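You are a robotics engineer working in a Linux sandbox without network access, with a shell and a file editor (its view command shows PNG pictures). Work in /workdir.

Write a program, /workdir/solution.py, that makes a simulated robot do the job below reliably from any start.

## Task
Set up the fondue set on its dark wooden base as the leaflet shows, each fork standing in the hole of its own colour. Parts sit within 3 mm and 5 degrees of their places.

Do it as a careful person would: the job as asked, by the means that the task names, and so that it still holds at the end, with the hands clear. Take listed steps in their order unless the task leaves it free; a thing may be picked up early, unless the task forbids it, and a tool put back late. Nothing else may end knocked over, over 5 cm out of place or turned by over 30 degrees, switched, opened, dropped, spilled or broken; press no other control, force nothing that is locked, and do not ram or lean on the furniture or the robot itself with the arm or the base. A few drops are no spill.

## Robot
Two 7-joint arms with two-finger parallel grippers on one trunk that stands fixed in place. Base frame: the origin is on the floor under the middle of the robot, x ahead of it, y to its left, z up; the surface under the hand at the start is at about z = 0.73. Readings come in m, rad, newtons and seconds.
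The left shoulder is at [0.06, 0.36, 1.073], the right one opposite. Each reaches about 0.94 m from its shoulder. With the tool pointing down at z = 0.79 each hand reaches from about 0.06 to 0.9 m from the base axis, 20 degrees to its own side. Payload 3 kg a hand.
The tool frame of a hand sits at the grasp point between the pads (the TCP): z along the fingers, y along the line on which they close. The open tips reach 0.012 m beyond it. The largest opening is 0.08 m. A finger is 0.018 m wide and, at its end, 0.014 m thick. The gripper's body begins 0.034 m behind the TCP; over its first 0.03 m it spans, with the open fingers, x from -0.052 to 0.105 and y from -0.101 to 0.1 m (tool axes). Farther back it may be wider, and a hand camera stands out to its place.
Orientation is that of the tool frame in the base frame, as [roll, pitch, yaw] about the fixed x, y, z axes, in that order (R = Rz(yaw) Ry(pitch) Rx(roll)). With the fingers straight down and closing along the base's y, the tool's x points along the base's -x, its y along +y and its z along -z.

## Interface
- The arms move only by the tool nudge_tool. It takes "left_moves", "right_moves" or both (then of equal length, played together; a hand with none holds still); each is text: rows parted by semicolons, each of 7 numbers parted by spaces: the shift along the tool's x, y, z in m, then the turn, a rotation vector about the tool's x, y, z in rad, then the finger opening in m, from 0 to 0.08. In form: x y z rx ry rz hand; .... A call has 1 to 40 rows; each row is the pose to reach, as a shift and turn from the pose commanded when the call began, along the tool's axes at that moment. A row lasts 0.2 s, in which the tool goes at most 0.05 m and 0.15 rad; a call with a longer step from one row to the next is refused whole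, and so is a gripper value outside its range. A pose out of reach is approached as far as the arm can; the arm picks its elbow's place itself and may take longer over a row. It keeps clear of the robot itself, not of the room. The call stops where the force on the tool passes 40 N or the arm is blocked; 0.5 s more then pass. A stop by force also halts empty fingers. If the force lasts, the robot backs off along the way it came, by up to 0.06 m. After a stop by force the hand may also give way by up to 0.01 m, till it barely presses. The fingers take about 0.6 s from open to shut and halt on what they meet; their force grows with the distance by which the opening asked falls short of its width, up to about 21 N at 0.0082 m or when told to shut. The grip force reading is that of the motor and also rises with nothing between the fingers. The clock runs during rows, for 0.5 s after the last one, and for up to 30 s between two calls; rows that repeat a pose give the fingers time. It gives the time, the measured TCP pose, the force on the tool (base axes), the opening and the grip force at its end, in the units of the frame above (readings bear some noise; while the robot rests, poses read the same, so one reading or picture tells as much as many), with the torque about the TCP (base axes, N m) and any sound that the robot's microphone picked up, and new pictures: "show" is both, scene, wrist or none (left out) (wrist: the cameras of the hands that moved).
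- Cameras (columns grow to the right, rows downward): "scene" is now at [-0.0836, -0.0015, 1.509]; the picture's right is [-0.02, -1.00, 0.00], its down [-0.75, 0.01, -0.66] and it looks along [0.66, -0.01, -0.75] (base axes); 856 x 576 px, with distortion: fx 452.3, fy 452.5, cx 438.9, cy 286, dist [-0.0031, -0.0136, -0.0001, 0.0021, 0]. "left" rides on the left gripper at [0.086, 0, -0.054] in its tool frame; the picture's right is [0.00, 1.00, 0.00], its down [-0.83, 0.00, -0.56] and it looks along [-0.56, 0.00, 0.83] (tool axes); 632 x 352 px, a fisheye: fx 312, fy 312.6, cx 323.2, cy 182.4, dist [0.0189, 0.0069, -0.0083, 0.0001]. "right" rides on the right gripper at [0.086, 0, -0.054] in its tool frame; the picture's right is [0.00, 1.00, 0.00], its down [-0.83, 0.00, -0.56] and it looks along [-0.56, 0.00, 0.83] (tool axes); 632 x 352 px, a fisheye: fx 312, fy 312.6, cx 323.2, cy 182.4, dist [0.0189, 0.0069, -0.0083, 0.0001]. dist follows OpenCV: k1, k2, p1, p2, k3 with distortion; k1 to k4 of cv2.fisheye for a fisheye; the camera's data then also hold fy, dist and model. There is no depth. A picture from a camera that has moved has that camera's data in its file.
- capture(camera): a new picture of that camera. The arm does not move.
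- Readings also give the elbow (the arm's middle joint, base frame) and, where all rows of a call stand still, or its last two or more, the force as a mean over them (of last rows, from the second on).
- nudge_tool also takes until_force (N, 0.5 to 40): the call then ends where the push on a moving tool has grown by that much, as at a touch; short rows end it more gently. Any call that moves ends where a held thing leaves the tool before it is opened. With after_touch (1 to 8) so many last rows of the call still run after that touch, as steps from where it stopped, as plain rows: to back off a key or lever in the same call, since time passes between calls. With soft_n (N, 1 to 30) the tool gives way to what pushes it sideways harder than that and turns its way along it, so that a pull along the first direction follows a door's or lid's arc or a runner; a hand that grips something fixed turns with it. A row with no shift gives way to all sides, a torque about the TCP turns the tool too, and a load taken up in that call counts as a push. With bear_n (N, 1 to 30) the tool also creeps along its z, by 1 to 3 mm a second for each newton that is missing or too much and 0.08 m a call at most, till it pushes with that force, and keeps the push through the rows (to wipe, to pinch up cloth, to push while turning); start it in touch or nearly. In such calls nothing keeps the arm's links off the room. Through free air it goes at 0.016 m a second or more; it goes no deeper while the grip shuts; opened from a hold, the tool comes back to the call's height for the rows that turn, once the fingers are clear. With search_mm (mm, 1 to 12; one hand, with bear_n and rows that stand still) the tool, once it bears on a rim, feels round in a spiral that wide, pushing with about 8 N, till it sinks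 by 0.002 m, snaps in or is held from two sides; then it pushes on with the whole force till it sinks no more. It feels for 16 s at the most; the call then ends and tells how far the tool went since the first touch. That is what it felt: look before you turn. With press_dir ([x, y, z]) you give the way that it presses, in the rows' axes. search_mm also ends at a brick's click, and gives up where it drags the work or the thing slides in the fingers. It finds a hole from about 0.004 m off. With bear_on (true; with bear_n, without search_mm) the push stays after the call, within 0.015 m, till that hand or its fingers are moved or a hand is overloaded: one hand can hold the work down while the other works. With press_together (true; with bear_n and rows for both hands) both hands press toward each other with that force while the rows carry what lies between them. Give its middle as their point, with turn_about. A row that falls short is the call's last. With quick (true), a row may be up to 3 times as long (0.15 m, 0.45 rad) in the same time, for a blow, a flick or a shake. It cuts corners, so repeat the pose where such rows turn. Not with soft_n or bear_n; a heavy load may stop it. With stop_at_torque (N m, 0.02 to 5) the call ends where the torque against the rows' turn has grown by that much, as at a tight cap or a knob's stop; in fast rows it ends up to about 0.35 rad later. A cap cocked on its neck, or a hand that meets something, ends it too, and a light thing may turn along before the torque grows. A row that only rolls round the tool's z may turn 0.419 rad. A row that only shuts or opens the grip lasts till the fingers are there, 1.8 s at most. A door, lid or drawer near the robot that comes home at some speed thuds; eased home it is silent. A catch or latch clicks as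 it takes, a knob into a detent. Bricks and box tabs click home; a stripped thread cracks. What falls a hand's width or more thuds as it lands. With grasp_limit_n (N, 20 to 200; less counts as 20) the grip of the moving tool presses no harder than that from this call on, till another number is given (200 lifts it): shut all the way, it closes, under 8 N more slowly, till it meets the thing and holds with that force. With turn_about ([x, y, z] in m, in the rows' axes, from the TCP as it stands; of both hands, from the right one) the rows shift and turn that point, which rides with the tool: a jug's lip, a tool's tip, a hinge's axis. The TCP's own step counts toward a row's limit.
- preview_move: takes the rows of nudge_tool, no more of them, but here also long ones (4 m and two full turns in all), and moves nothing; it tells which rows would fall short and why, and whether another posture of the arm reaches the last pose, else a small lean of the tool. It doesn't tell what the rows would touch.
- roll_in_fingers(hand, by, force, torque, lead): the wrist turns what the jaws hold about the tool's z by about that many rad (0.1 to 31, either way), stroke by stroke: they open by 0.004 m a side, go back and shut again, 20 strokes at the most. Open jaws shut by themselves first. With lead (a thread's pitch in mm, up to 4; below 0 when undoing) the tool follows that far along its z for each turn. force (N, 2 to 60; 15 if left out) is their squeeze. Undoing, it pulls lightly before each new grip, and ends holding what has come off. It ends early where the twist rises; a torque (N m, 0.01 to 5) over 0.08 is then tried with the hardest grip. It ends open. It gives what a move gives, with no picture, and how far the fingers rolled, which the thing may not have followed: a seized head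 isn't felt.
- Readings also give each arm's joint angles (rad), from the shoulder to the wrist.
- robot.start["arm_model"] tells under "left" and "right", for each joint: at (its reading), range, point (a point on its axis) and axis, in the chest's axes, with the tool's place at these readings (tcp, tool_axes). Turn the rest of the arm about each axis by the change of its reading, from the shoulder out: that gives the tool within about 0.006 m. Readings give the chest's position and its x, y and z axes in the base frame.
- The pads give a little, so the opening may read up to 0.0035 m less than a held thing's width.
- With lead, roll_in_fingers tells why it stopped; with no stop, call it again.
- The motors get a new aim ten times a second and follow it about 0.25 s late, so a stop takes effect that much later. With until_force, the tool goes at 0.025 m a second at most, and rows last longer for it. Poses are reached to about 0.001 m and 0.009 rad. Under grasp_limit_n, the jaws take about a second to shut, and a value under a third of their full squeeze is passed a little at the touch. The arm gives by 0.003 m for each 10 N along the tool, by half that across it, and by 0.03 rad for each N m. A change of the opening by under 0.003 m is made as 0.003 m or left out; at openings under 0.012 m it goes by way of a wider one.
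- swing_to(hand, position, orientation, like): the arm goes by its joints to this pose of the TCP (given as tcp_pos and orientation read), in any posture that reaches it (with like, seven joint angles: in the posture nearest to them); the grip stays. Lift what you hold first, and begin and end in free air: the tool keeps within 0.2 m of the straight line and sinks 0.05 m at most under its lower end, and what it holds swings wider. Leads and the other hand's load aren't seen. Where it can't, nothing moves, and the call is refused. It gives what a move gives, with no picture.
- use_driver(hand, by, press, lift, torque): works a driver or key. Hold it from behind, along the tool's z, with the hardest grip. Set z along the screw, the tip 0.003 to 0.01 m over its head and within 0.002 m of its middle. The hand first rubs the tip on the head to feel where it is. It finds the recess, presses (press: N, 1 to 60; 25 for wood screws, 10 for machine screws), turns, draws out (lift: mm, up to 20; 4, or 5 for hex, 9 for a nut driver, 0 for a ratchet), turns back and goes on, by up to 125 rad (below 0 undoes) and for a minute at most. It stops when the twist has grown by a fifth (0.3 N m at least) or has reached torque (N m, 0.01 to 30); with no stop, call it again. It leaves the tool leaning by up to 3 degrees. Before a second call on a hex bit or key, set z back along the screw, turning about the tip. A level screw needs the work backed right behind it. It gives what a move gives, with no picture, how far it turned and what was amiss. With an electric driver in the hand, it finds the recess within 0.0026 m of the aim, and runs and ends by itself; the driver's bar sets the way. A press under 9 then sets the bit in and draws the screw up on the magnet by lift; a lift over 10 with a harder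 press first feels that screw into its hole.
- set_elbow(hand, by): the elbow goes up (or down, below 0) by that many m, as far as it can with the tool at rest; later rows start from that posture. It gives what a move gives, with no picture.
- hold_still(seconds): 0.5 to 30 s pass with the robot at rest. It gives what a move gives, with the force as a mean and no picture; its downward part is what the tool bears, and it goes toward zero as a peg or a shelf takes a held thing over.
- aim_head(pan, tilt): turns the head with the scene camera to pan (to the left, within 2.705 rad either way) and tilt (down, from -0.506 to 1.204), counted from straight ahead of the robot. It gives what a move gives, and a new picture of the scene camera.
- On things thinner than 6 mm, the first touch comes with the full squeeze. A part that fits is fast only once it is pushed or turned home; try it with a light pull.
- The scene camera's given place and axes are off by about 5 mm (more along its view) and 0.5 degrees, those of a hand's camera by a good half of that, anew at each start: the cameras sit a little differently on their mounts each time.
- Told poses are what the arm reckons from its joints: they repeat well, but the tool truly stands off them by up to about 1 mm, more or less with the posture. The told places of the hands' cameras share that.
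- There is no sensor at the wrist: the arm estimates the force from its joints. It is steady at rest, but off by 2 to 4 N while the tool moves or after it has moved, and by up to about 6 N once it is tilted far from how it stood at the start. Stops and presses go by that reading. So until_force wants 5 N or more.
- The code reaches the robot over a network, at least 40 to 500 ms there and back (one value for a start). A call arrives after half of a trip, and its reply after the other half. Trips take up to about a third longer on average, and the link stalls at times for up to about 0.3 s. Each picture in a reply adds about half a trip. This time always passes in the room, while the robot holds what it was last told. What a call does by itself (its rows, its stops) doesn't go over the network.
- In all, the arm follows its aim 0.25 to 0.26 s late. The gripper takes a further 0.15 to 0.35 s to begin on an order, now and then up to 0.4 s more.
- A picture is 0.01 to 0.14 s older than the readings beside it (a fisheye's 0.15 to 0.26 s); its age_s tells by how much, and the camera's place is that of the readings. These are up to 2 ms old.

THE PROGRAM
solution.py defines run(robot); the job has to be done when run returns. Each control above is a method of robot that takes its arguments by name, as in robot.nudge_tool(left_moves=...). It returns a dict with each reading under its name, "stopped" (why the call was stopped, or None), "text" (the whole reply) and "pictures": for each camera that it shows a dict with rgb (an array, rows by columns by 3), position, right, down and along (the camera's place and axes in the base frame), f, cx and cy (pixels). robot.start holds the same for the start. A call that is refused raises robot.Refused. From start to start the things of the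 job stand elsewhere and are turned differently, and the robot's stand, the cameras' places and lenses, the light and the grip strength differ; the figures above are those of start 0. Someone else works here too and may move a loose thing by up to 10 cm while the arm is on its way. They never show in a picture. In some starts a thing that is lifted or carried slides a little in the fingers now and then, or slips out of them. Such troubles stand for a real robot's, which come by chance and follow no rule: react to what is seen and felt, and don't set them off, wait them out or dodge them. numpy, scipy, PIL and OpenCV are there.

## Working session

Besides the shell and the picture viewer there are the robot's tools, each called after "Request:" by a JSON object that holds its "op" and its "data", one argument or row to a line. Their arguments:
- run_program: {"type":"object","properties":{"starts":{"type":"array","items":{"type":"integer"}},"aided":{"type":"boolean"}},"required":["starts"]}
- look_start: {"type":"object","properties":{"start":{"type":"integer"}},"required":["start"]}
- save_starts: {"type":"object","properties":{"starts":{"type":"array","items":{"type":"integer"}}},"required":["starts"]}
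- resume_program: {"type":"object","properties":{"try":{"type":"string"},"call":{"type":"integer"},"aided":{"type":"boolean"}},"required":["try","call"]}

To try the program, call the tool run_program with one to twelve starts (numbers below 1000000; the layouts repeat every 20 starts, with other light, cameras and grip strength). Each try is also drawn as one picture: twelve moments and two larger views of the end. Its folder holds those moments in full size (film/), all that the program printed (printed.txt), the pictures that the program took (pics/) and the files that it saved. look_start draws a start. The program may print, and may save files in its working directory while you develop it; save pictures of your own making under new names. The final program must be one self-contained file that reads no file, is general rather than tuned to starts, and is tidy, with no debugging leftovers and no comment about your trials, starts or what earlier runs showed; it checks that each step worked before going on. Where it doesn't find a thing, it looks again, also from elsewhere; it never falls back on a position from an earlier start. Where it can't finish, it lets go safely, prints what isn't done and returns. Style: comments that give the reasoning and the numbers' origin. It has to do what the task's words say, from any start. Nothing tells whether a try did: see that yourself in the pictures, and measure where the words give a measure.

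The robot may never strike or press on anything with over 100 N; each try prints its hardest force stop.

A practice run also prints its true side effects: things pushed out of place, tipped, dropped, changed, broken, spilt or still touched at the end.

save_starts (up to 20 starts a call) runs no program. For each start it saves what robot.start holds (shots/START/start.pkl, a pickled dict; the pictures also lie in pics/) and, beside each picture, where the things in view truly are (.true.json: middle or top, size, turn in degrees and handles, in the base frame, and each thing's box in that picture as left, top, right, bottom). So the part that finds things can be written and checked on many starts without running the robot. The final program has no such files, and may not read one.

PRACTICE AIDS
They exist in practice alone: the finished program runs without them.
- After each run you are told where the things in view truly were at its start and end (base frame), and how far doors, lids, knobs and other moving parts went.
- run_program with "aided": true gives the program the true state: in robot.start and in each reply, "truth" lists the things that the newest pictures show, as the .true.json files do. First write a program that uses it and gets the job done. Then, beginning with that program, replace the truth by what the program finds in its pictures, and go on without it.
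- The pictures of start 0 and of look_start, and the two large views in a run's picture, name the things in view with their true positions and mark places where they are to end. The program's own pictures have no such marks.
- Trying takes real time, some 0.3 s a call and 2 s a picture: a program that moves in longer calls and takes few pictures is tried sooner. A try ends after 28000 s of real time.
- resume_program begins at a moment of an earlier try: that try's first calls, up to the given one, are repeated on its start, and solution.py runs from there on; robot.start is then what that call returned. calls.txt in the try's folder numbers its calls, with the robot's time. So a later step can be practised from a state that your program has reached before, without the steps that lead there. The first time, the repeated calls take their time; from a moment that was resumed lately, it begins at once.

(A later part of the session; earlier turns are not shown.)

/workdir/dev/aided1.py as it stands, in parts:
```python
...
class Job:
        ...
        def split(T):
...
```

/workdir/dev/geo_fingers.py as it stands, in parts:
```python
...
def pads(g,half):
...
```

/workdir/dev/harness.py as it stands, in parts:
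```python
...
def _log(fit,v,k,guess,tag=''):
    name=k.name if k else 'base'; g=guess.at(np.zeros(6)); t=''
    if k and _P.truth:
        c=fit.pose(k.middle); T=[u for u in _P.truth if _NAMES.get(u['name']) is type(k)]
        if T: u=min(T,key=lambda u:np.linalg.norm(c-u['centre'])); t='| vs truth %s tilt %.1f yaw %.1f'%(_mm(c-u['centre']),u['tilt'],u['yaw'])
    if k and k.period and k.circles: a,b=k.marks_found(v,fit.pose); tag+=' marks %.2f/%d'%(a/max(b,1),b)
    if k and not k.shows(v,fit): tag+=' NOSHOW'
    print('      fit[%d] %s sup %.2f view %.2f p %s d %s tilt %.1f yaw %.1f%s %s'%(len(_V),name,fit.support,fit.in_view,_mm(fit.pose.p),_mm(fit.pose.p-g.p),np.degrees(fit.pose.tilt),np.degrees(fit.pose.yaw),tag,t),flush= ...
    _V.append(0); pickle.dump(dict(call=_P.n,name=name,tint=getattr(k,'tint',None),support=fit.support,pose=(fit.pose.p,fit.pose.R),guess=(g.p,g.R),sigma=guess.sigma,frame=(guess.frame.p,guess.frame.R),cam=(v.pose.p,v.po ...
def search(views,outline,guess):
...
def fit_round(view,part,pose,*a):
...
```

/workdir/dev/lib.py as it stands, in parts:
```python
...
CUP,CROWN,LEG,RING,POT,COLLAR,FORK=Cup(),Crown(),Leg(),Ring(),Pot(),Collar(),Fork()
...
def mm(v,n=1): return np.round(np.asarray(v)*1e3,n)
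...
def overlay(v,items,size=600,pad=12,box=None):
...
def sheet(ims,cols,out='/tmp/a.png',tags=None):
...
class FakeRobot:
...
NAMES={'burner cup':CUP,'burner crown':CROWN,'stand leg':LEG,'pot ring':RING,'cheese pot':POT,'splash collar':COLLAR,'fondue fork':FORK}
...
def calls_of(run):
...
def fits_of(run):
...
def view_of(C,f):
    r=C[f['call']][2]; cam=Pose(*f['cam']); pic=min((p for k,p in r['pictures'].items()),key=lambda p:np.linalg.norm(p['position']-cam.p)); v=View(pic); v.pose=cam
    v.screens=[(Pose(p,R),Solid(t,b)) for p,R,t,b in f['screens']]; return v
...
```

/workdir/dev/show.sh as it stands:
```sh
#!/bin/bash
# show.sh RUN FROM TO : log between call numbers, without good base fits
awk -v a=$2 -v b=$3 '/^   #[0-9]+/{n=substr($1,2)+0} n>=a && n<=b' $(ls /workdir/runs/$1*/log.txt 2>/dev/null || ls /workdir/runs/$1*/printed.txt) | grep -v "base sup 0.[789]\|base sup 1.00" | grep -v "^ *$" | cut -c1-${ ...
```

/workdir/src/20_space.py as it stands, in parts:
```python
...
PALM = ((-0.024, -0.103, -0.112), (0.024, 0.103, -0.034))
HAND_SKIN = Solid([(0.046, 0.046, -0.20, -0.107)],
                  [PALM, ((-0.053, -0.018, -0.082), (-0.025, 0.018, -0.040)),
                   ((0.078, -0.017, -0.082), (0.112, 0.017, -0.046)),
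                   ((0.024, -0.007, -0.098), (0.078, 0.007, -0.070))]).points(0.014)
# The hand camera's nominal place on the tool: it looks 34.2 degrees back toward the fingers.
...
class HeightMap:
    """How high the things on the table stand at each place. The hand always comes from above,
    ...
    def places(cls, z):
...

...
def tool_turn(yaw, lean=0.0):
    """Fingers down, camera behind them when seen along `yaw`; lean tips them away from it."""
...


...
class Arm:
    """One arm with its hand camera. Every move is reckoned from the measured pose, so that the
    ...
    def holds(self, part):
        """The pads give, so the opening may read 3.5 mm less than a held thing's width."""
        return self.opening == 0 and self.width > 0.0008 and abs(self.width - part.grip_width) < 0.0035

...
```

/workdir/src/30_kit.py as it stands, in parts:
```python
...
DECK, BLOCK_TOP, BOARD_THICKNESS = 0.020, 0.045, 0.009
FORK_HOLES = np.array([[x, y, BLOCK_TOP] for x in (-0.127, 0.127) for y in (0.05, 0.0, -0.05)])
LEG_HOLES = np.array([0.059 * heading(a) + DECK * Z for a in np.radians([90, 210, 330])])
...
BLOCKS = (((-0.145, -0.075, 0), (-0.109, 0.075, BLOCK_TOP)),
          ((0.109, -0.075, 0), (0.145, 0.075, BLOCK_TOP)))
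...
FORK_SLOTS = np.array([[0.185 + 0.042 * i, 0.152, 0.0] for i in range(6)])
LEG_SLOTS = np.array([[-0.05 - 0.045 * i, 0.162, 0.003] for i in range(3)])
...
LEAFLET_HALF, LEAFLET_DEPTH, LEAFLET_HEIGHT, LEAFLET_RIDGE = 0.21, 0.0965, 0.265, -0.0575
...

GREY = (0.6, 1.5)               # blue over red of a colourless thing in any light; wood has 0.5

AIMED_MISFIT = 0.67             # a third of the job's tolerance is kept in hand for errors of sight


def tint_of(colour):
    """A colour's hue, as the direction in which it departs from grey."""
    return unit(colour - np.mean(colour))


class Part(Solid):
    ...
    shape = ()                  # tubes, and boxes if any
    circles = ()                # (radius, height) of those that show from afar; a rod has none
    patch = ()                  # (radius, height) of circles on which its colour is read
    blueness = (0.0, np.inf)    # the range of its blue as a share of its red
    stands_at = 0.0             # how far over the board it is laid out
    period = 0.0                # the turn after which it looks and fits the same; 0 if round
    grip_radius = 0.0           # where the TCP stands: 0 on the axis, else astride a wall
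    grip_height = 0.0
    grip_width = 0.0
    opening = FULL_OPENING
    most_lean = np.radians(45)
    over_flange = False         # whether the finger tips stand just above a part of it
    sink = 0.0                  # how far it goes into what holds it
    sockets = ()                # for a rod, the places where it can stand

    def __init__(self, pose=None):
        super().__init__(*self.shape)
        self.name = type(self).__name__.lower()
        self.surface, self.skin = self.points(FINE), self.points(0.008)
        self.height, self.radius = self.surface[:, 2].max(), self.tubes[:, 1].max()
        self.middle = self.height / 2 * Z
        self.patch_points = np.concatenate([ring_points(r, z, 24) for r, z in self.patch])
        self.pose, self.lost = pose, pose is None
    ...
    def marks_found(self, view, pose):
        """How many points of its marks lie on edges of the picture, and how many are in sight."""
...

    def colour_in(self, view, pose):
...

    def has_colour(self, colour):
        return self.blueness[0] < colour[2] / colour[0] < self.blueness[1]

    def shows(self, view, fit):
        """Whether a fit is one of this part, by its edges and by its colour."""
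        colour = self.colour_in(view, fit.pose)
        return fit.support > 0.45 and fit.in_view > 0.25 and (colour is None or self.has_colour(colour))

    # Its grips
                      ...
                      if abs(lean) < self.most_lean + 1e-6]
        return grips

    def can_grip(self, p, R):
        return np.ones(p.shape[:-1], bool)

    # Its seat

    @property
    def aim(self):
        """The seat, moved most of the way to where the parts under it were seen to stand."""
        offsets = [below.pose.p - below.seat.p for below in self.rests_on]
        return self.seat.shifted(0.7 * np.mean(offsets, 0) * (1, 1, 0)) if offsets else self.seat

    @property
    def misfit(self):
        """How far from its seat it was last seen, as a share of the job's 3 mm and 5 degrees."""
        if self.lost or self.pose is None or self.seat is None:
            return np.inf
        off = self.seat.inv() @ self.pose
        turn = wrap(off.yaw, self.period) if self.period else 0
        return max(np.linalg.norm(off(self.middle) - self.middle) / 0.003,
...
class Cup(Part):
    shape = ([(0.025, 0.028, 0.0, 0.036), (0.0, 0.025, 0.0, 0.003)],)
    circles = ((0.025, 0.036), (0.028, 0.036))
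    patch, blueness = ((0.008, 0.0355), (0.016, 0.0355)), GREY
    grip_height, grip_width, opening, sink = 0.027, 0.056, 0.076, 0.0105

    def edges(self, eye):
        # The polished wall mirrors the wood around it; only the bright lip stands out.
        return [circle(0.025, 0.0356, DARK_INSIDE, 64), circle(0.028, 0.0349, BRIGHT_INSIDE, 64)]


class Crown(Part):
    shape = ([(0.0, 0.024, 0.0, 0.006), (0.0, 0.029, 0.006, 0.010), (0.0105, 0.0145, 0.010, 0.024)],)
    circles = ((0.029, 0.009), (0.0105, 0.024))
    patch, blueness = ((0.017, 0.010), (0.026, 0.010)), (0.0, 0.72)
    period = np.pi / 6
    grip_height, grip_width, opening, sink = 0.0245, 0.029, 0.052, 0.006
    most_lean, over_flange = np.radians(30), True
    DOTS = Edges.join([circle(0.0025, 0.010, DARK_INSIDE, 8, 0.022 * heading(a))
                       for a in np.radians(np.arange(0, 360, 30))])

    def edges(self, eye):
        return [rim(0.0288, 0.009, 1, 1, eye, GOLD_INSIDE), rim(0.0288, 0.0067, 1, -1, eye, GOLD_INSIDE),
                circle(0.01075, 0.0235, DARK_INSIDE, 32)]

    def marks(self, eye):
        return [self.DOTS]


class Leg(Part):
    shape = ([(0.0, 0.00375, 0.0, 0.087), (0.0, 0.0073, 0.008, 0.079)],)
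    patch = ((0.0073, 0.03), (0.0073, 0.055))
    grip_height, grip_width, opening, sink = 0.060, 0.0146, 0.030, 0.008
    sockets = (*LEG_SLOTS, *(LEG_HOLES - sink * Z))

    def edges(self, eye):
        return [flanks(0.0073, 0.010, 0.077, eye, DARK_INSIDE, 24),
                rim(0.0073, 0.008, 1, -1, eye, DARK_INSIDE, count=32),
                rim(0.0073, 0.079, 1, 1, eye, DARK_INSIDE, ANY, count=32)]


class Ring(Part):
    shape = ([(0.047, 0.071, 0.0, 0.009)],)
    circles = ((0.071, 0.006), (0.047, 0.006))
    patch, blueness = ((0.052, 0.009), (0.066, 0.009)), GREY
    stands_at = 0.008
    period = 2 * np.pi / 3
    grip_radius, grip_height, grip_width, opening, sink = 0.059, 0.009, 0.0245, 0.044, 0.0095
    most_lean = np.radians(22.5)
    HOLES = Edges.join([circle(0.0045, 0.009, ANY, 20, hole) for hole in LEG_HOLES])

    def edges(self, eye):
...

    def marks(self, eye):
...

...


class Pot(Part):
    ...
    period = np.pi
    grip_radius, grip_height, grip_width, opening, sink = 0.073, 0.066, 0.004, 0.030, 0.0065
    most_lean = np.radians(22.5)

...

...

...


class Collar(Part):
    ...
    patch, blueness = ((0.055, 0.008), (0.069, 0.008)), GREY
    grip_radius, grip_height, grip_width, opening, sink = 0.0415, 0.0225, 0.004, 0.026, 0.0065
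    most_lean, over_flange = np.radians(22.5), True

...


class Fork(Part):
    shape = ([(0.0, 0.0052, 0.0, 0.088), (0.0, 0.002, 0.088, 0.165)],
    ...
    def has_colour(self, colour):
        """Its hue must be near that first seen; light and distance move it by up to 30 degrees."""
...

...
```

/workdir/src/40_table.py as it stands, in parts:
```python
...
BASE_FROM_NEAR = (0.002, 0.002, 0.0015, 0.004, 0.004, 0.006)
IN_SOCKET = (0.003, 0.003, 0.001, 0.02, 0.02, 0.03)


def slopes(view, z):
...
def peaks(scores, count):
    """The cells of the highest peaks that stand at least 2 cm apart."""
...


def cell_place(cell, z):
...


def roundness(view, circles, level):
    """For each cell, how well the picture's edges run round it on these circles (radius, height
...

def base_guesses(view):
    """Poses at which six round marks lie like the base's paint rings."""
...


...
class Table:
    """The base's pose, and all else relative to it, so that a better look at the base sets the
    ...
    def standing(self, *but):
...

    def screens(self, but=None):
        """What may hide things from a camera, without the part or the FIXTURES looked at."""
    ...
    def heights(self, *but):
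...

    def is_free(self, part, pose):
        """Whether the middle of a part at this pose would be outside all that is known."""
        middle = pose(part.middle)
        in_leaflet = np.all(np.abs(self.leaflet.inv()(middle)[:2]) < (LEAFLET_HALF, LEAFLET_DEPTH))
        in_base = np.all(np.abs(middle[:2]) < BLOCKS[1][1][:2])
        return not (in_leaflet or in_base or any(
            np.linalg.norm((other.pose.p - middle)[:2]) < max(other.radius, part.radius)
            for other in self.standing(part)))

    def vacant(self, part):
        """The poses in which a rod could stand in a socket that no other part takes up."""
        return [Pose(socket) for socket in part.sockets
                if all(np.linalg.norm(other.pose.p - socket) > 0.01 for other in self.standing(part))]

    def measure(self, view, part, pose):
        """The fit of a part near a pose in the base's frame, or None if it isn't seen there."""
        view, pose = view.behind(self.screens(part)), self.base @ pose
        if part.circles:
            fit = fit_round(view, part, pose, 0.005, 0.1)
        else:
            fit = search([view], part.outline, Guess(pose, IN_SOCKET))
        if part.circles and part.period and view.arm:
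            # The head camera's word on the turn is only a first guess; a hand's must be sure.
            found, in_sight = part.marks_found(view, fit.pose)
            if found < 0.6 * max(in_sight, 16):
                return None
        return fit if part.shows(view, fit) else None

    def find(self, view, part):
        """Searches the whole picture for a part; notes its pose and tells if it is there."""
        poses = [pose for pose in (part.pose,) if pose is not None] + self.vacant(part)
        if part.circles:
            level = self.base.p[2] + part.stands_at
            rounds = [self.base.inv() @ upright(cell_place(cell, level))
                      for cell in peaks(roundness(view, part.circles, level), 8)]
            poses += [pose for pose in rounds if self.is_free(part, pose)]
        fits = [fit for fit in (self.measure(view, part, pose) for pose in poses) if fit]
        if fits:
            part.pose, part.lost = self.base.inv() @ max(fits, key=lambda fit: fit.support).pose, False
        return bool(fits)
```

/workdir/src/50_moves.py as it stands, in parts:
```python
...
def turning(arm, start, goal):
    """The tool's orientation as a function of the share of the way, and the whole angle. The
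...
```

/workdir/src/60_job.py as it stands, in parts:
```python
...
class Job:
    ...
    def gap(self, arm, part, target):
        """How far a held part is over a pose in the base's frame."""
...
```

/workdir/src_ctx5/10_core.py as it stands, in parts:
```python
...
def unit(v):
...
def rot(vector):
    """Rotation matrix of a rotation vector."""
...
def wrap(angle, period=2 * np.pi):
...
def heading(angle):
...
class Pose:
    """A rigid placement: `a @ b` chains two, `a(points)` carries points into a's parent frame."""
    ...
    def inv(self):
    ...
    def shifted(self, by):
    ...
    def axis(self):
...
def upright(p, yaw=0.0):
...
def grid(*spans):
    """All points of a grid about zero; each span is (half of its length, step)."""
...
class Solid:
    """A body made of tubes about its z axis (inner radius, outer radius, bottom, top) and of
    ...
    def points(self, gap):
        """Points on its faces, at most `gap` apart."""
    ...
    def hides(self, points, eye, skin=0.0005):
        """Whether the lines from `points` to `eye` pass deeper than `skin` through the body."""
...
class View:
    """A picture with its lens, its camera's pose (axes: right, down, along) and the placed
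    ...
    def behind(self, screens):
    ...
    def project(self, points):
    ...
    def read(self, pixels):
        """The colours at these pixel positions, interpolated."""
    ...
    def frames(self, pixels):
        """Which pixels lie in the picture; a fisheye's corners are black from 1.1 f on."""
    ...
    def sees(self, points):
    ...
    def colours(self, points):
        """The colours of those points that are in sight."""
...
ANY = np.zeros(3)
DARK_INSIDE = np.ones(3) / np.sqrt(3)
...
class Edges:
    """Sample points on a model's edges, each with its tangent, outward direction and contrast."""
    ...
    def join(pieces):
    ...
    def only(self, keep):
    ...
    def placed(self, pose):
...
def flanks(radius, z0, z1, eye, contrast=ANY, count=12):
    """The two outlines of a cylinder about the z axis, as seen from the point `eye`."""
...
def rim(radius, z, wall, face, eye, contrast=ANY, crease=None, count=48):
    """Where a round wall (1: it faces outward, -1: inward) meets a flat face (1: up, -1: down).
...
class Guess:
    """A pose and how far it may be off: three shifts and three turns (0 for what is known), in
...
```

```bash
cd /workdir; rm -rf src_ctx6; cp -r src src_ctx6
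python - <<'E'
import re
def sub(path,a,b,count=1):
    s=open(path).read(); assert a in s,(path,a[:60]); open(path,'w').write(s.replace(a,b,count))
K='src/30_kit.py'
sub(K,'''GREY = (0.6, 1.5)               # blue over red of a colourless thing in any light; wood has 0.5

AIMED_MISFIT = 0.67             # a third of the job's tolerance is kept in hand for errors of sight


def tint_of(colour):
    """A colour's hue, as the direction in which it departs from grey."""
    return unit(colour - np.mean(colour))
''','''GREY = (0.6, 1.5)               # blue over red of a colourless thing in any light; wood has 0.5
AIMED_MISFIT = 0.67             # a third of the job's tolerance is kept in hand for errors of sight
UPSET = 0.12                    # three times the tilt that a socket allows a rod


def tint_of(colours):
    """How colours depart from grey, whatever their brightness; the 10 added keep grain out."""
    logs = np.log(colours + 10)
    return logs - logs.mean(-1, keepdims=True)
''')
sub(K,'''    grip_width = 0.0
''','''    widths = ()                 # the least and the most that the fingers read when they hold it
''')
sub(K,'''    def can_grip(self, p, R):
        return np.ones(p.shape[:-1], bool)
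''','''    def can_grip(self, p, R, upset):
        return np.ones(p.shape[:-1], bool)

    def settled(self, in_hand, width):
        """Its pose in the tool frame once the fingers have closed on it to this width."""
        return in_hand
''')
sub(K,"    grip_height, grip_width, opening, sink = 0.027, 0.056, 0.076, 0.0105","    grip_height, widths, opening, sink = 0.027, (0.052, 0.059), 0.076, 0.0105")
sub(K,"    grip_height, grip_width, opening, sink = 0.0245, 0.029, 0.052, 0.006","    grip_height, widths, opening, sink = 0.0245, (0.025, 0.032), 0.052, 0.006")
sub(K,"    grip_radius, grip_height, grip_width, opening, sink = 0.059, 0.009, 0.0245, 0.044, 0.0095","    grip_radius, grip_height, widths, opening, sink = 0.059, 0.009, (0.021, 0.028), 0.044, 0.0095")
sub(K,"    grip_radius, grip_height, grip_width, opening, sink = 0.073, 0.066, 0.004, 0.030, 0.0065","    grip_radius, grip_height, widths, opening, sink = 0.073, 0.066, (0.0008, 0.0075), 0.030, 0.0065")
sub(K,"    grip_radius, grip_height, grip_width, opening, sink = 0.0415, 0.0225, 0.004, 0.026, 0.0065","    grip_radius, grip_height, widths, opening, sink = 0.0415, 0.0225, (0.0008, 0.0075), 0.026, 0.0065")
s=open(K).read()
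s=s.replace('''    def can_grip(self, p, R):
        """Between''','''    def can_grip(self, p, R, upset):
        """Between''').replace('''    def can_grip(self, p, R):
        """Beside''','''    def can_grip(self, p, R, upset):
        """Beside''')
a=s.index('class Leg(Part):'); b=s.index('class Ring(Part):'); s=s[:a]+s[b:]
s=s[:s.index('class Fork(Part):')]+'''class Rod(Part):
    """A part that stands only in a socket. One that has fallen is taken from the side, and the
    other hand then takes it from there as if it stood."""

    barrel = ()                 # radius, bottom and top of its thick stretch
    sockets = ()
    holds = ()                  # the heights at which it may be taken from the side
    camera_sides = ()           # 1: the hand's camera may then be toward its foot; -1: its head

    def likeness(self, colours):
        """A measure that is higher on its barrel than on what is around."""
        raise NotImplementedError

    def readings(self, pose):
        """The poses that look the same as this one."""
        return [pose]

    def side_grips(self):
        """Tool poses across it, which stop the finger tips 1.5 mm short of what it lies on."""
        grips = []
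        for lean in np.radians([75, 90, 105]):
            short = 0.012 * np.sin(lean) + 0.009 * abs(np.cos(lean)) - self.barrel[0] + 0.0015
            grips += [Pose((-side * short, 0, z), tool_turn(0, side * lean))
                      for z in self.holds for side in self.camera_sides]
        return grips


class Leg(Rod):
    shape = ([(0.0, 0.00375, 0.0, 0.087), (0.0, 0.0073, 0.008, 0.079)],)
    barrel = (0.0073, 0.008, 0.079)
    patch, blueness = ((0.0073, 0.03), (0.0073, 0.055)), GREY
    grip_height, widths, opening, sink = 0.060, (0.011, 0.018), 0.030, 0.008
    sockets = (*LEG_SLOTS, *(LEG_HOLES - sink * Z))
    holds, camera_sides = (0.018, 0.028), (1,)

    def edges(self, eye):
        return [flanks(0.0073, 0.010, 0.077, eye, DARK_INSIDE, 24),
                rim(0.0073, 0.008, 1, -1, eye, DARK_INSIDE, count=32),
                rim(0.0073, 0.079, 1, 1, eye, DARK_INSIDE, ANY, count=32)]

    def likeness(self, colours):
        return -np.log(colours.mean(-1) + 10) - 2 * np.linalg.norm(tint_of(colours), axis=-1)

    def readings(self, pose):
        return [pose, pose @ Pose(self.height * Z, rot(np.pi * X))]


class Fork(Rod):
    shape = ([(0.0, 0.0052, 0.0, 0.088), (0.0, 0.002, 0.088, 0.165)],
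             [((-0.004, -0.0004, 0.165), (0.004, 0.0004, 0.194))])
    barrel = (0.0052, 0.0, 0.088)
    patch = ((0.001, 0.045), (0.001, 0.06), (0.001, 0.075))
    period = np.pi
    grip_height, widths, opening, sink = 0.175, (0.0008, 0.012), 0.018, 0.035
    sockets = (*FORK_SLOTS, *(FORK_HOLES - sink * Z))
    holds, camera_sides = (0.015, 0.035, 0.055, 0.075, 0.11), (1, -1)
    STEM = Solid(shape[0])
    # The head is a Y of wire. Its two branches show well; the tines are mostly between the pads.
    BRANCHES = [Pose(0.165 * Z, rot(slant * Y)) for slant in (0.29, -0.29)]
    tint = None                 # of its handle, once that has been seen

    def edges(self, eye):
        return [flanks(0.0052, 0.003, 0.085, eye, count=16), rim(0.0051, 0.0, 1, -1, eye, count=32),
                rim(0.0052, 0.0882, 1, 1, eye, count=32), flanks(0.002, 0.1, 0.16, eye, count=10),
                *[flanks(0.0012, 0.005, 0.0095, pose.inv()(eye), count=8).placed(pose)
                  for pose in self.BRANCHES]]

    def unhidden(self, pieces, eye):
        edges = Edges.join(pieces)
        return edges.only(~self.STEM.hides(edges.points, eye))

    def likeness(self, colours):
        tints, hue = tint_of(colours), unit(self.tint)
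        return tints @ hue - np.linalg.norm(np.cross(tints, hue), axis=-1)

    def shows(self, view, fit):
        """Its thin edges are matched by chance more often, so its colour must be in sight. The
        glossy handle mirrors the wood, which moves its hue by up to 35 degrees and takes up to a
        third of its tint; steel and wood have less than half of it."""
        colour = self.colour_in(view, fit.pose)
        if colour is None or fit.support < 0.55 or fit.in_view < 0.25:
            return False
        return self.tint is None or tint_of(colour) @ unit(self.tint) > max(
            np.cos(np.radians(42)) * np.linalg.norm(tint_of(colour)), 0.5 * np.linalg.norm(self.tint))

    def can_grip(self, p, R, upset):
        """Across both tines, which keeps it from turning. After a fall its turn is known only
        roughly; it is then taken by the flat of its head, which the pads turn square."""
        return np.abs(R[..., int(upset), 1]) > 0.999

    def settled(self, in_hand, width):
        if abs(in_hand.axis[2]) < 0.5:
            return in_hand
        # Held by its head: across the tines that reads 8 mm, by the flat 2 mm.
        closing = in_hand.R[1]
        turn = np.arctan2(closing[1], closing[0]) - (np.pi / 2 if width < 0.0045 else 0)
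        return in_hand @ upright((0, 0, 0), wrap(turn, np.pi))
'''
s=s.replace("    sockets = ()                # for a rod, the places where it can stand\n","    sockets = ()                # for a rod, the places where it can stand\n")
s=s.replace("    barrel = ()                 # radius, bottom and top of its thick stretch\n    sockets = ()\n","    barrel = ()                 # radius, bottom and top of its thick stretch\n")
s=s.replace('''    def has_colour(self, colour):
        return self.blueness[0] < colour[2] / colour[0] < self.blueness[1]

''','').replace('''        return fit.support > 0.45 and fit.in_view > 0.25 and (colour is None or self.has_colour(colour))''','''        return fit.support > 0.45 and fit.in_view > 0.25 and (
            colour is None or self.blueness[0] < colour[2] / colour[0] < self.blueness[1])''')
open(K,'w').write(s)

S='src/20_space.py'
sub(S,'''        """The pads give, so the opening may read 3.5 mm less than a held thing's width."""
        return self.opening == 0 and self.width > 0.0008 and abs(self.width - part.grip_width) < 0.0035''','''        return self.opening == 0 and part.widths[0] < self.width < part.widths[1]''')
sub(S,'''HAND_SKIN = Solid([(0.046, 0.046, -0.20, -0.107)],
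                  [PALM, ((-0.053, -0.018, -0.082), (-0.025, 0.018, -0.040)),
                   ((0.078, -0.017, -0.082), (0.112, 0.017, -0.046)),
                   ((0.024, -0.007, -0.098), (0.078, 0.007, -0.070))]).points(0.014)''','''HAND = Solid([(0.046, 0.046, -0.20, -0.107)],
             [PALM, ((-0.053, -0.018, -0.082), (-0.025, 0.018, -0.040)),
              ((0.078, -0.017, -0.082), (0.112, 0.017, -0.046)),
              ((0.024, -0.007, -0.098), (0.078, 0.007, -0.070))])
HAND_SKIN = HAND.points(0.014)''')
E
grep -n "grip_width\|has_colour" src/*.py dev/*.py | cut -c1-120; python - <<'E'
# leg colours as seen so far
exec(open('/workdir/dev/lib.py').read())
for run in ('014_start1','014_start8','014_start4','013_start3'):
    F=fits_of(run); C=calls_of(run); c=np.array([x for x in (LEG.colour_in(view_of(C,f),Pose(*f['pose'])) for f in F if f['name']=='leg' and f['support']>.6) if x is not None]); b=c[:,2]/c[:,0]; print(run,len(c),np.round([b.min(),b.max()],2),np.median(c,0).astype(int),c.mean(1).max().astype(int))
E
```

```text
dev/aided1.py:35:            a,G=s.scores(arm,k,part.pose,H,k.opening); b,_=s.scores(arm,k,seat,H,k.grip_width+0.01)
dev/aided1.py:94:        arm.set_opening(min(k.grip_width+0.014,0.08)); part.pose=seat
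dev/t_plan.py:24:            pl.arm.pose=(T.base@part.pose@pl.grip).shifted(Z*(k.sink+.01)); pl.arm.width=k.grip_width
014_start1 16 [0.84 0.96] [28 27 25] 38
014_start8 13 [0.84 0.98] [30 30 28] 39
014_start4 15 [0.82 1.1 ] [32 31 30] 41
013_start3 25 [0.83 0.95] [35 33 31] 43
```

```bash
cd /workdir; cat > /tmp/ed.py <<'E'
def sub(path,a,b,count=1):
    s=open(path).read(); assert a in s,(path,a[:60]); open(path,'w').write(s.replace(a,b,count))
def cut(path,a,b,new):
    s=open(path).read(); i=s.index(a); j=s.index(b,i) if b else len(s); open(path,'w').write(s[:i]+new+s[j:])
C,S,K,T,M,J=['/workdir/src/%s.py'%n for n in ('10_core','20_space','30_kit','40_table','50_moves','60_job')]
E
python - <<'E'
exec(open('/tmp/ed.py').read())
sub(K,"        return tints @ hue - np.linalg.norm(np.cross(tints, hue), axis=-1)","        return np.maximum(tints @ hue - np.linalg.norm(np.cross(tints, hue), axis=-1), 0)")
sub(T,'''IN_SOCKET = (0.003, 0.003, 0.001, 0.02, 0.02, 0.03)
''','''IN_SOCKET = (0.003, 0.003, 0.001, 0.02, 0.02, 0.03)
FALLEN = (0.005, 0.005, 0.008, 0.12, 0.12, 0)
''')
sub(T,'''def base_guesses(view):''','''def bars(view, rod, level):
    """The places and directions of the clearest bars of a rod's colour and size at this level."""
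    radius, bottom, top = rod.barrel
    pixels = view.project(HeightMap.places(level))
    likeness = rod.likeness(view.read(pixels)).astype(np.float32)
    offsets = grid(*[((top - bottom) / 2, HeightMap.CELL)] * 2) @ [1, 1j]
    angles, scores = np.radians(np.arange(0, 180, 7.5)), []
    for angle in angles:
        local = offsets * np.exp(-1j * angle)
        strips = [np.exp(-0.5 * ((local.imag - side * (radius + 0.007)) / 0.002) ** 2)
                  * (np.abs(local.real) < 0.4 * (top - bottom)) for side in (0, 1, -1)]
        middle, left, right = (cv2.filter2D(likeness, -1, strip / strip.sum()) for strip in strips)
        scores.append(middle - np.maximum(left, right))
    scores = np.array(scores) * view.frames(pixels)
    return [(cell_place(cell, level), heading(angles[np.argmax(scores[:, cell[0], cell[1]])]))
            for cell in peaks(scores.max(0), 12)]


def rested(floor, rod, pose, eye):
    """A rod's pose, slid along the line of sight to the nearest place where it bears on the floor.
    One picture tells the distance of a thin thing poorly."""
    spine = np.arange(0.004, rod.height, 0.004)[:, None] * Z
    radii = np.where((spine[:, 2] > rod.barrel[1]) & (spine[:, 2] < rod.barrel[2]), rod.barrel[0], 0.002)
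    slides = np.arange(-0.15, 0.05, 0.0005)[:, None] * unit(pose(rod.barrel_middle) - eye)
    free = floor.gap(pose(spine) - radii[:, None] * Z + slides[:, None]) > 0
    return pose.shifted(min(slides[1:][free[:-1] & ~free[1:]], key=np.linalg.norm, default=0))


def fit_rod(view, rod, pose):
    """Fits a rod that stands in a socket or, if `pose` is tilted, lies near there."""
    if pose.tilt < UPSET:
        return search([view], rod.outline, Guess(pose, IN_SOCKET))
    fit = search([view], rod.outline, Guess(pose, FALLEN, pose @ Pose(rod.barrel_middle)))
    if rod.period and fit.support > 0.45:
        turned = [fit.pose @ upright((0, 0, 0), turn) for turn in np.arange(0, rod.period, np.pi / 6)]
        fit = max((search([view], rod.outline, Guess(pose, 0.4 * np.array(FALLEN), pose @ Pose(rod.middle)))
                   for pose in turned), key=lambda fit: fit.merit)
    return fit


def base_guesses(view):''')
cut(T,'    def is_free(self, part, pose):',None,'''    def is_free(self, part, pose):
        """Whether the middle of a part at this pose would be outside all that is known."""
        middle = pose(part.middle)
        in_leaflet = np.all(np.abs(self.leaflet.inv()(middle)[:2]) < (LEAFLET_HALF, LEAFLET_DEPTH))
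        in_base = np.all(np.abs(middle) < (*BLOCKS[1][1][:2], DECK))
        return not (in_leaflet or in_base or any(
            np.all(np.abs(other.pose.inv()(middle) - other.middle) < (*[0.7 * other.radius] * 2, other.height / 2))
            for other in self.standing(part) if not other.lost))

    def vacant(self, part):
        """The poses in which a rod could stand in a socket that no other part takes up."""
        return [Pose(socket) for socket in part.sockets
                if all(np.linalg.norm(other.pose.p - socket) > 0.01 for other in self.standing(part))]

    def measure(self, view, part, pose):
        """The fit of a part near a pose in the base's frame, or None if it isn't seen there."""
        # A rod that is in a socket is nearer to its middle than an earlier look can tell.
        pose = next((upright(socket, pose.yaw) for socket in part.sockets
                     if pose.tilt < UPSET and np.linalg.norm(socket - pose.p) < 0.01), pose)
        view, pose = view.behind(self.screens(part)), self.base @ pose
        fit = fit_round(view, part, pose, 0.005, 0.1) if part.circles else fit_rod(view, part, pose)
        if part.circles and part.period and view.arm:
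            # The head camera's word on the turn is only a first guess; a hand's must be sure.
            found, in_sight = part.marks_found(view, fit.pose)
            if found < 0.6 * max(in_sight, 16):
                return None
        return fit if part.shows(view, fit) else None

    def note(self, view, part, fit):
        """Takes a part's pose from a fit, or counts it as lost if there is none."""
        part.lost = fit is None
        if fit and part.sockets and fit.pose.tilt > UPSET:
            pose = rested(self.heights(*self.parts), part, fit.pose, view.pose.p)
            # If that is far off, it lies on something else.
            fit.pose = pose if np.linalg.norm(pose.p - fit.pose.p) < 0.015 else fit.pose
        if fit:
            part.pose = self.base.inv() @ fit.pose
        return not part.lost

    def round_guesses(self, view, part):
        level = self.base.p[2] + part.stands_at
        return [upright(cell_place(cell, level))
                for cell in peaks(roundness(view, part.circles, level), 8)]

    def rod_guesses(self, view, rod):
        """Poses in which a fallen rod, flat or propped up, would look like a bar in the picture."""
        view, floor, eye = view.behind(self.screens(rod)), self.heights(*self.parts), view.pose.p
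        guesses = []
        for place, way in bars(view, rod, self.base.p[2] + rod.barrel[0]):
            across, poses = unit(np.cross(way, eye - place)), []
            for pitch in np.radians([0, 25, -25, 50, -50, 180, 155, 205, 130, 230][:10 if rod.period else 5]):
                axis = rot(pitch * across) @ way
                R = np.column_stack([across, np.cross(axis, across), axis])
                poses.append(rested(floor, rod, Pose(place - R @ rod.barrel_middle, R), eye))
            if view.sees(poses[0](rod.barrel_middle[None] + 0.01 * X * [[1], [-1]])).any():
                guesses += poses
        return guesses[:40]

    def find(self, view, part):
        """Searches the whole picture for a part; notes its pose and tells if it is there."""
        guesses = (self.round_guesses if part.circles else self.rod_guesses)(view, part)
        poses = [part.pose] * (part.pose is not None) + self.vacant(part)
        poses += [pose for pose in (self.base.inv() @ guess for guess in guesses) if self.is_free(part, pose)]
        fits = [fit for fit in (self.measure(view, part, pose) for pose in poses)
                if fit and self.is_free(part, self.base.inv() @ fit.pose)]
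        return self.note(view, part, max(fits, key=lambda fit: fit.support * fit.in_view ** 0.5, default=None))
''')
sub(K,'''    def likeness(self, colours):
        """A measure that is higher on its barrel''','''    @property
    def barrel_middle(self):
        return np.mean(self.barrel[1:]) * Z

    def likeness(self, colours):
        """A measure that is higher on its barrel''')
E
cat > /tmp/t7.py <<'E'
exec(open('/workdir/dev/lib.py').read())
ims=[];tags=[]
for run,n,calls,col in (('014_start1',1,range(121,134),(108,46,32)),('014_start4',4,range(236,246),(66,102,177))):
    C=calls_of(run); F=fits_of(run); b=[f for f in F if f['name']=='base' and f['call']<calls[0] and f['support']>.6][-1]; B=Pose(*b['pose'])
    tr=[C[c][2].get('truth') for c in calls if C[c][0]=='capture'][0]
    T=Table(B,B@upright([-.2,.327,-.009],np.pi))
    for t in tr:
        k=NAMES.get(t['name'])
        if k and t['tilt']<10: T.parts.append(type(k)(B.inv()@upright(np.array(t['centre'])-k.middle,np.radians(t['yaw']))))
        elif k: fallen=t
    print(fallen)
    for c in calls:
        for cam,pic in C[c][2].get('pictures',{}).items():
            v=View(pic)
            if cam!='scene':
                a=Arm(FakeRobot(C[0][2]),cam); a.reply=C[c][2]; a.width=.018; v=a.view()
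            f=Fork(); f.tint=tint_of(np.array(col,float)); T.parts.append(f); t0=time.time(); ok=T.find(v,f); T.parts.pop()
            inview=v.behind(T.screens()).sees(np.array([fallen['centre']]))[0]
            print(run,c,cam,'inview',inview,'found',ok,'%.0fs'%(time.time()-t0),*((mm((B@f.pose)(f.middle)-fallen['centre']),'tilt %.1f'%np.degrees(f.pose.tilt)) if ok else ()),flush=True)
            if ok or inview: ims.append(overlay(v,[(f.outline,B@f.pose)] if ok else [],size=310,pad=30,box=None if ok else [0,0,632,352])); tags.append('%s %d'%(run[4:],c))
sheet(ims[:12],4,tags=tags)
E
python /tmp/t7.py
```

```text
Traceback (most recent call last):
  File "/tmp/t7.py", line 11, in <module>
    print(fallen)
          ^^^^^^
NameError: name 'fallen' is not defined. Did you mean: 'fillet'?
```

View /tmp/a.png

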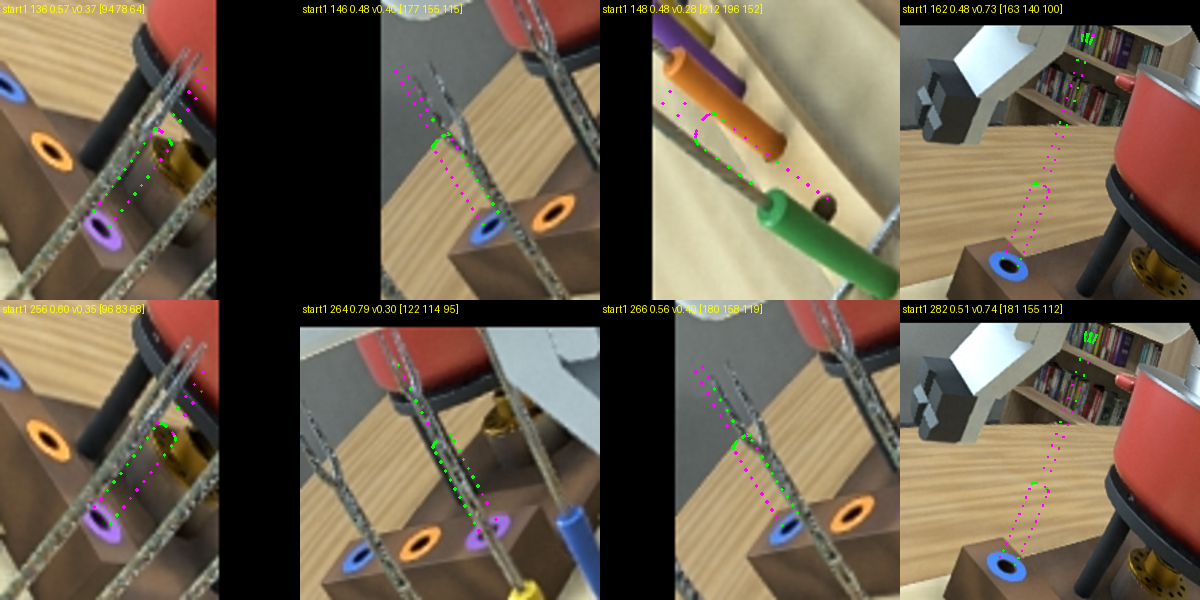

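```bash
cd /workdir; python - <<'E'
exec(open('/workdir/dev/lib.py').read())
for run,c in (('014_start1',124),('014_start1',125),('014_start4',237),('014_start4',238)):
    C=calls_of(run)
    print(run,c,C[c][0],[ {k:v for k,v in t.items() if k in('centre','tilt','yaw','size')} for t in C[c][2].get('truth') or [] if t['name']=='fondue fork'][:6])
E
```

```text
014_start1 124 capture [{'centre': [0.544, 0.062, 0.836], 'size': [0.011, 0.011, 0.194], 'yaw': 90.0, 'tilt': 0}, {'centre': [0.575, 0.027, 0.836], 'size': [0.011, 0.011, 0.194], 'yaw': 90.0, 'tilt': 0}, {'centre': [0.575, 0.195, 0.836], 'size': [0.011, 0.011, 0.194], 'yaw': 90.0, 'tilt': 0}, {'centre': [0.575, -0.015, 0.836], 'size': [0.011, 0.011, 0.194], 'yaw': 90.0, 'tilt': 0}, {'centre': [0.575, 0.111, 0.836], 'size': [0.011, 0.011, 0.194], 'yaw': 90.0, 'tilt': 0}, {'centre': [0.575, 0.069, 0.836], 'size': [0.011, 0.011, 0.194], 'yaw': 90.0, 'tilt': 0}]
014_start1 125 nudge_tool [{'centre': [0.544, 0.062, 0.836], 'size': [0.011, 0.011, 0.194], 'yaw': 90.0, 'tilt': 0}, {'centre': [0.575, 0.027, 0.836], 'size': [0.011, 0.011, 0.194], 'yaw': 90.0, 'tilt': 0}, {'centre': [0.575, 0.195, 0.836], 'size': [0.011, 0.011, 0.194], 'yaw': 90.0, 'tilt': 0}, {'centre': [0.575, -0.015, 0.836], 'size': [0.011, 0.011, 0.194], 'yaw': 90.0, 'tilt': 0}, {'centre': [0.575, 0.111, 0.836], 'size': [0.011, 0.011, 0.194], 'yaw': 90.0, 'tilt': 0}, {'centre': [0.575, 0.069, 0.836], 'size': [0.011, 0.011, 0.194], 'yaw': 90.0, 'tilt': 0}]
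014_start4 237 capture [{'centre': [0.523, 0.177, 0.846], 'size': [0.011, 0.011, 0.194], 'yaw': -90.0, 'tilt': 0}, {'centre': [0.573, 0.177, 0.846], 'size': [0.011, 0.011, 0.194], 'yaw': -91.0, 'tilt': 0}, {'centre': [0.623, 0.177, 0.846], 'size': [0.011, 0.011, 0.194], 'yaw': -90.0, 'tilt': 0}, {'centre': [0.298, -0.231, 0.736], 'size': [0.011, 0.011, 0.194], 'yaw': 33.0, 'tilt': 90}, {'centre': [0.573, -0.077, 0.846], 'size': [0.011, 0.011, 0.194], 'yaw': -90.0, 'tilt': 0}, {'centre': [0.623, -0.077, 0.846], 'size': [0.011, 0.011, 0.194], 'yaw': -90.0, 'tilt': 0}]
014_start4 238 nudge_tool [{'centre': [0.523, 0.177, 0.846], 'size': [0.011, 0.011, 0.194], 'yaw': -90.0, 'tilt': 0}, {'centre': [0.573, 0.177, 0.846], 'size': [0.011, 0.011, 0.194], 'yaw': -91.0, 'tilt': 0}, {'centre': [0.623, 0.177, 0.846], 'size': [0.011, 0.011, 0.194], 'yaw': -90.0, 'tilt': 0}, {'centre': [0.298, -0.231, 0.736], 'size': [0.011, 0.011, 0.194], 'yaw': 33.0, 'tilt': 90}, {'centre': [0.573, -0.077, 0.846], 'size': [0.011, 0.011, 0.194], 'yaw': -90.0, 'tilt': 0}, {'centre': [0.623, -0.077, 0.846], 'size': [0.011, 0.011, 0.194], 'yaw': -90.0, 'tilt': 0}]
```

```bash
cd /workdir; python - <<'E'
exec(open('/workdir/dev/lib.py').read())
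C=calls_of('014_start1'); last=None
for c in range(118,len(C)):
    T=[(t['centre'],t['tilt'],t['yaw']) for t in C[c][2].get('truth') or [] if t['name']=='fondue fork' and abs(t['centre'][0]-.575)>.003]
    if T and T!=last: print(c,C[c][0],T); last=T
print(len(C)); print(C[119][2]['text'][-500:])
for c in range(118,len(C)):
    t=C[c][2].get('text','')
    if 'sound' in t or 'thud' in t or C[c][2].get('stopped'): print(c,[l for l in t.split('\n') if 'sound' in l or 'thud' in l or 'stopped' in l])
E
dev/show.sh 014_start1 117 122 | cut -c1-130
```

```text
119 nudge_tool [([0.545, 0.062, 0.836], 0, 90.0)]
120 nudge_tool [([0.544, 0.062, 0.836], 0, 90.0)]
126 nudge_tool [([0.522, 0.172, 0.76], 75, 110.0)]
248
, -0.4]
right_torque: [0.32, -0.1, -0.01]
right_gripper_width: 0.0
right_grasp_force: 31.8
right_joint angles: [0.471, 0.297, 0.271, 1.693, -0.091, 1.164, 0.768]
right_elbow: [0.2, -0.2641, 1.3521]
right joints allow a turn about the tool's z of: [1.396, -4.887]
chest position: [-0.0, 0.0001, 1.073]
chest axes: [[1.0, 0.0, 0.0], [0.0, 1.0, 0.0], [0.0, 0.0, 1.0]]
head pan, tilt: [-0.255, 0.869]
stopped in row 9 (right hand): the held thing left the tool; the commanded pose is now the measured one
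119 ['stopped in row 9 (right hand): the held thing left the tool; the commanded pose is now the measured one']
   #117 t348 R rows 3 {} -> p [575.2 152.5 913.5] F [-1.1 -3.3 -0.3] w 8.0  
   #118 t351 R rows 11 {'show': 'wrist'} -> p [575.1 153.  977.6] F [ 0.2 -2.9  0.4] w 8.0  
      fit[113] fork sup 0.59 view 1.00 p [575.5 151.8 802.1] d [-0.6 -0.2 -0.1] tilt 0.3 yaw 89.9 held0 tcp [ -0.1   0.1 175.5] | 
INSERT fork
   #119 t354 R rows 36 {'show': 'wrist'} -> p [ 547.5   57.2 1068.7] F [-1.  -3.4 -0.4] w 0.0 TOUCH clock: 353.9 | left_tcp_pos: [
   #120 t356 R rows 3 {} -> p [ 547.5   57.3 1068.8] F [-0.9 -3.4  0. ] w 18.1  
   #121 t358 R rows 10 {'show': 'wrist'} -> p [ 547.2   57.6 1138.5] F [0.1 0.4 0. ] w 18.1  
      fit[114] fork sup 0.15 view 0.78 p [577.5 153.7 738.3] d [1.4 1.8 0.1] tilt 1.0 yaw 89.9 NOSHOW | vs truth [  3.1 -39.6  -0.
fork: stopped in row 9 (right hand): the held thing left the tool; the commanded pose is now the measured one
REVIEW 
CARRY fork
SEEK fork
   #122 t361 R rows 9 {'show': 'wrist'} -> p [ 516.8   94.  1029.6] F [-0.6 -0.4 -0.1] w 18.1  
      fit[115] fork sup 0.02 view 0.77 p [576.8 151.3 738.2] d [ 0.7 -0.7  0. ] tilt 0.1 yaw 89.9 NOSHOW | vs truth [ 1.7 40.3 -0.
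      fit[116] fork sup 0.02 view 0.77 p [576.  151.5 738.2] d [ 0.7 -0.7  0. ] tilt 0.3 yaw 90.0 NOSHOW | vs truth [ 1.4 40.2 -0.
      fit[117] fork sup 0.00 view 0.00 p [ 677.1 -327.8  748.4] d [0. 0. 0.] tilt 0.0 yaw 90.0 NOSHOW | vs truth [ 102.1 -312.7   
      fit[118] fork sup 0.00 view 0.00 p [ 727.1 -327.8  748.5] d [0. 0. 0.] tilt 0.0 yaw 90.0 NOSHOW | vs truth [ 152.1 -312.7   
      fit[119] fork sup 0.00 view 0.00 p [ 777.1 -327.8  748.5] d [0. 0. 0.] tilt 0.0 yaw 90.0 NOSHOW | vs truth [ 202.1 -312.7   
      fit[120] fork sup 0.13 view 0.75 p [674.3 -81.4 748.5] d [-2.9 -7.6  0.2] tilt 3.5 yaw 90.0 NOSHOW | vs truth [ 97.1 -71.9  
      fit[121] fork sup 0.03 view 0.75 p [727.4 -73.2 748.3] d [ 0.2  0.6 -0. ] tilt 0.1 yaw 90.0 NOSHOW | vs truth [152.4 -57.9  
      fit[122] fork sup 0.04 view 0.76 p [777.3 -73.5 748.4] d [ 0.   0.3 -0. ] tilt 0.1 yaw 90.0 NOSHOW | vs truth [202.2 -58.7  
```

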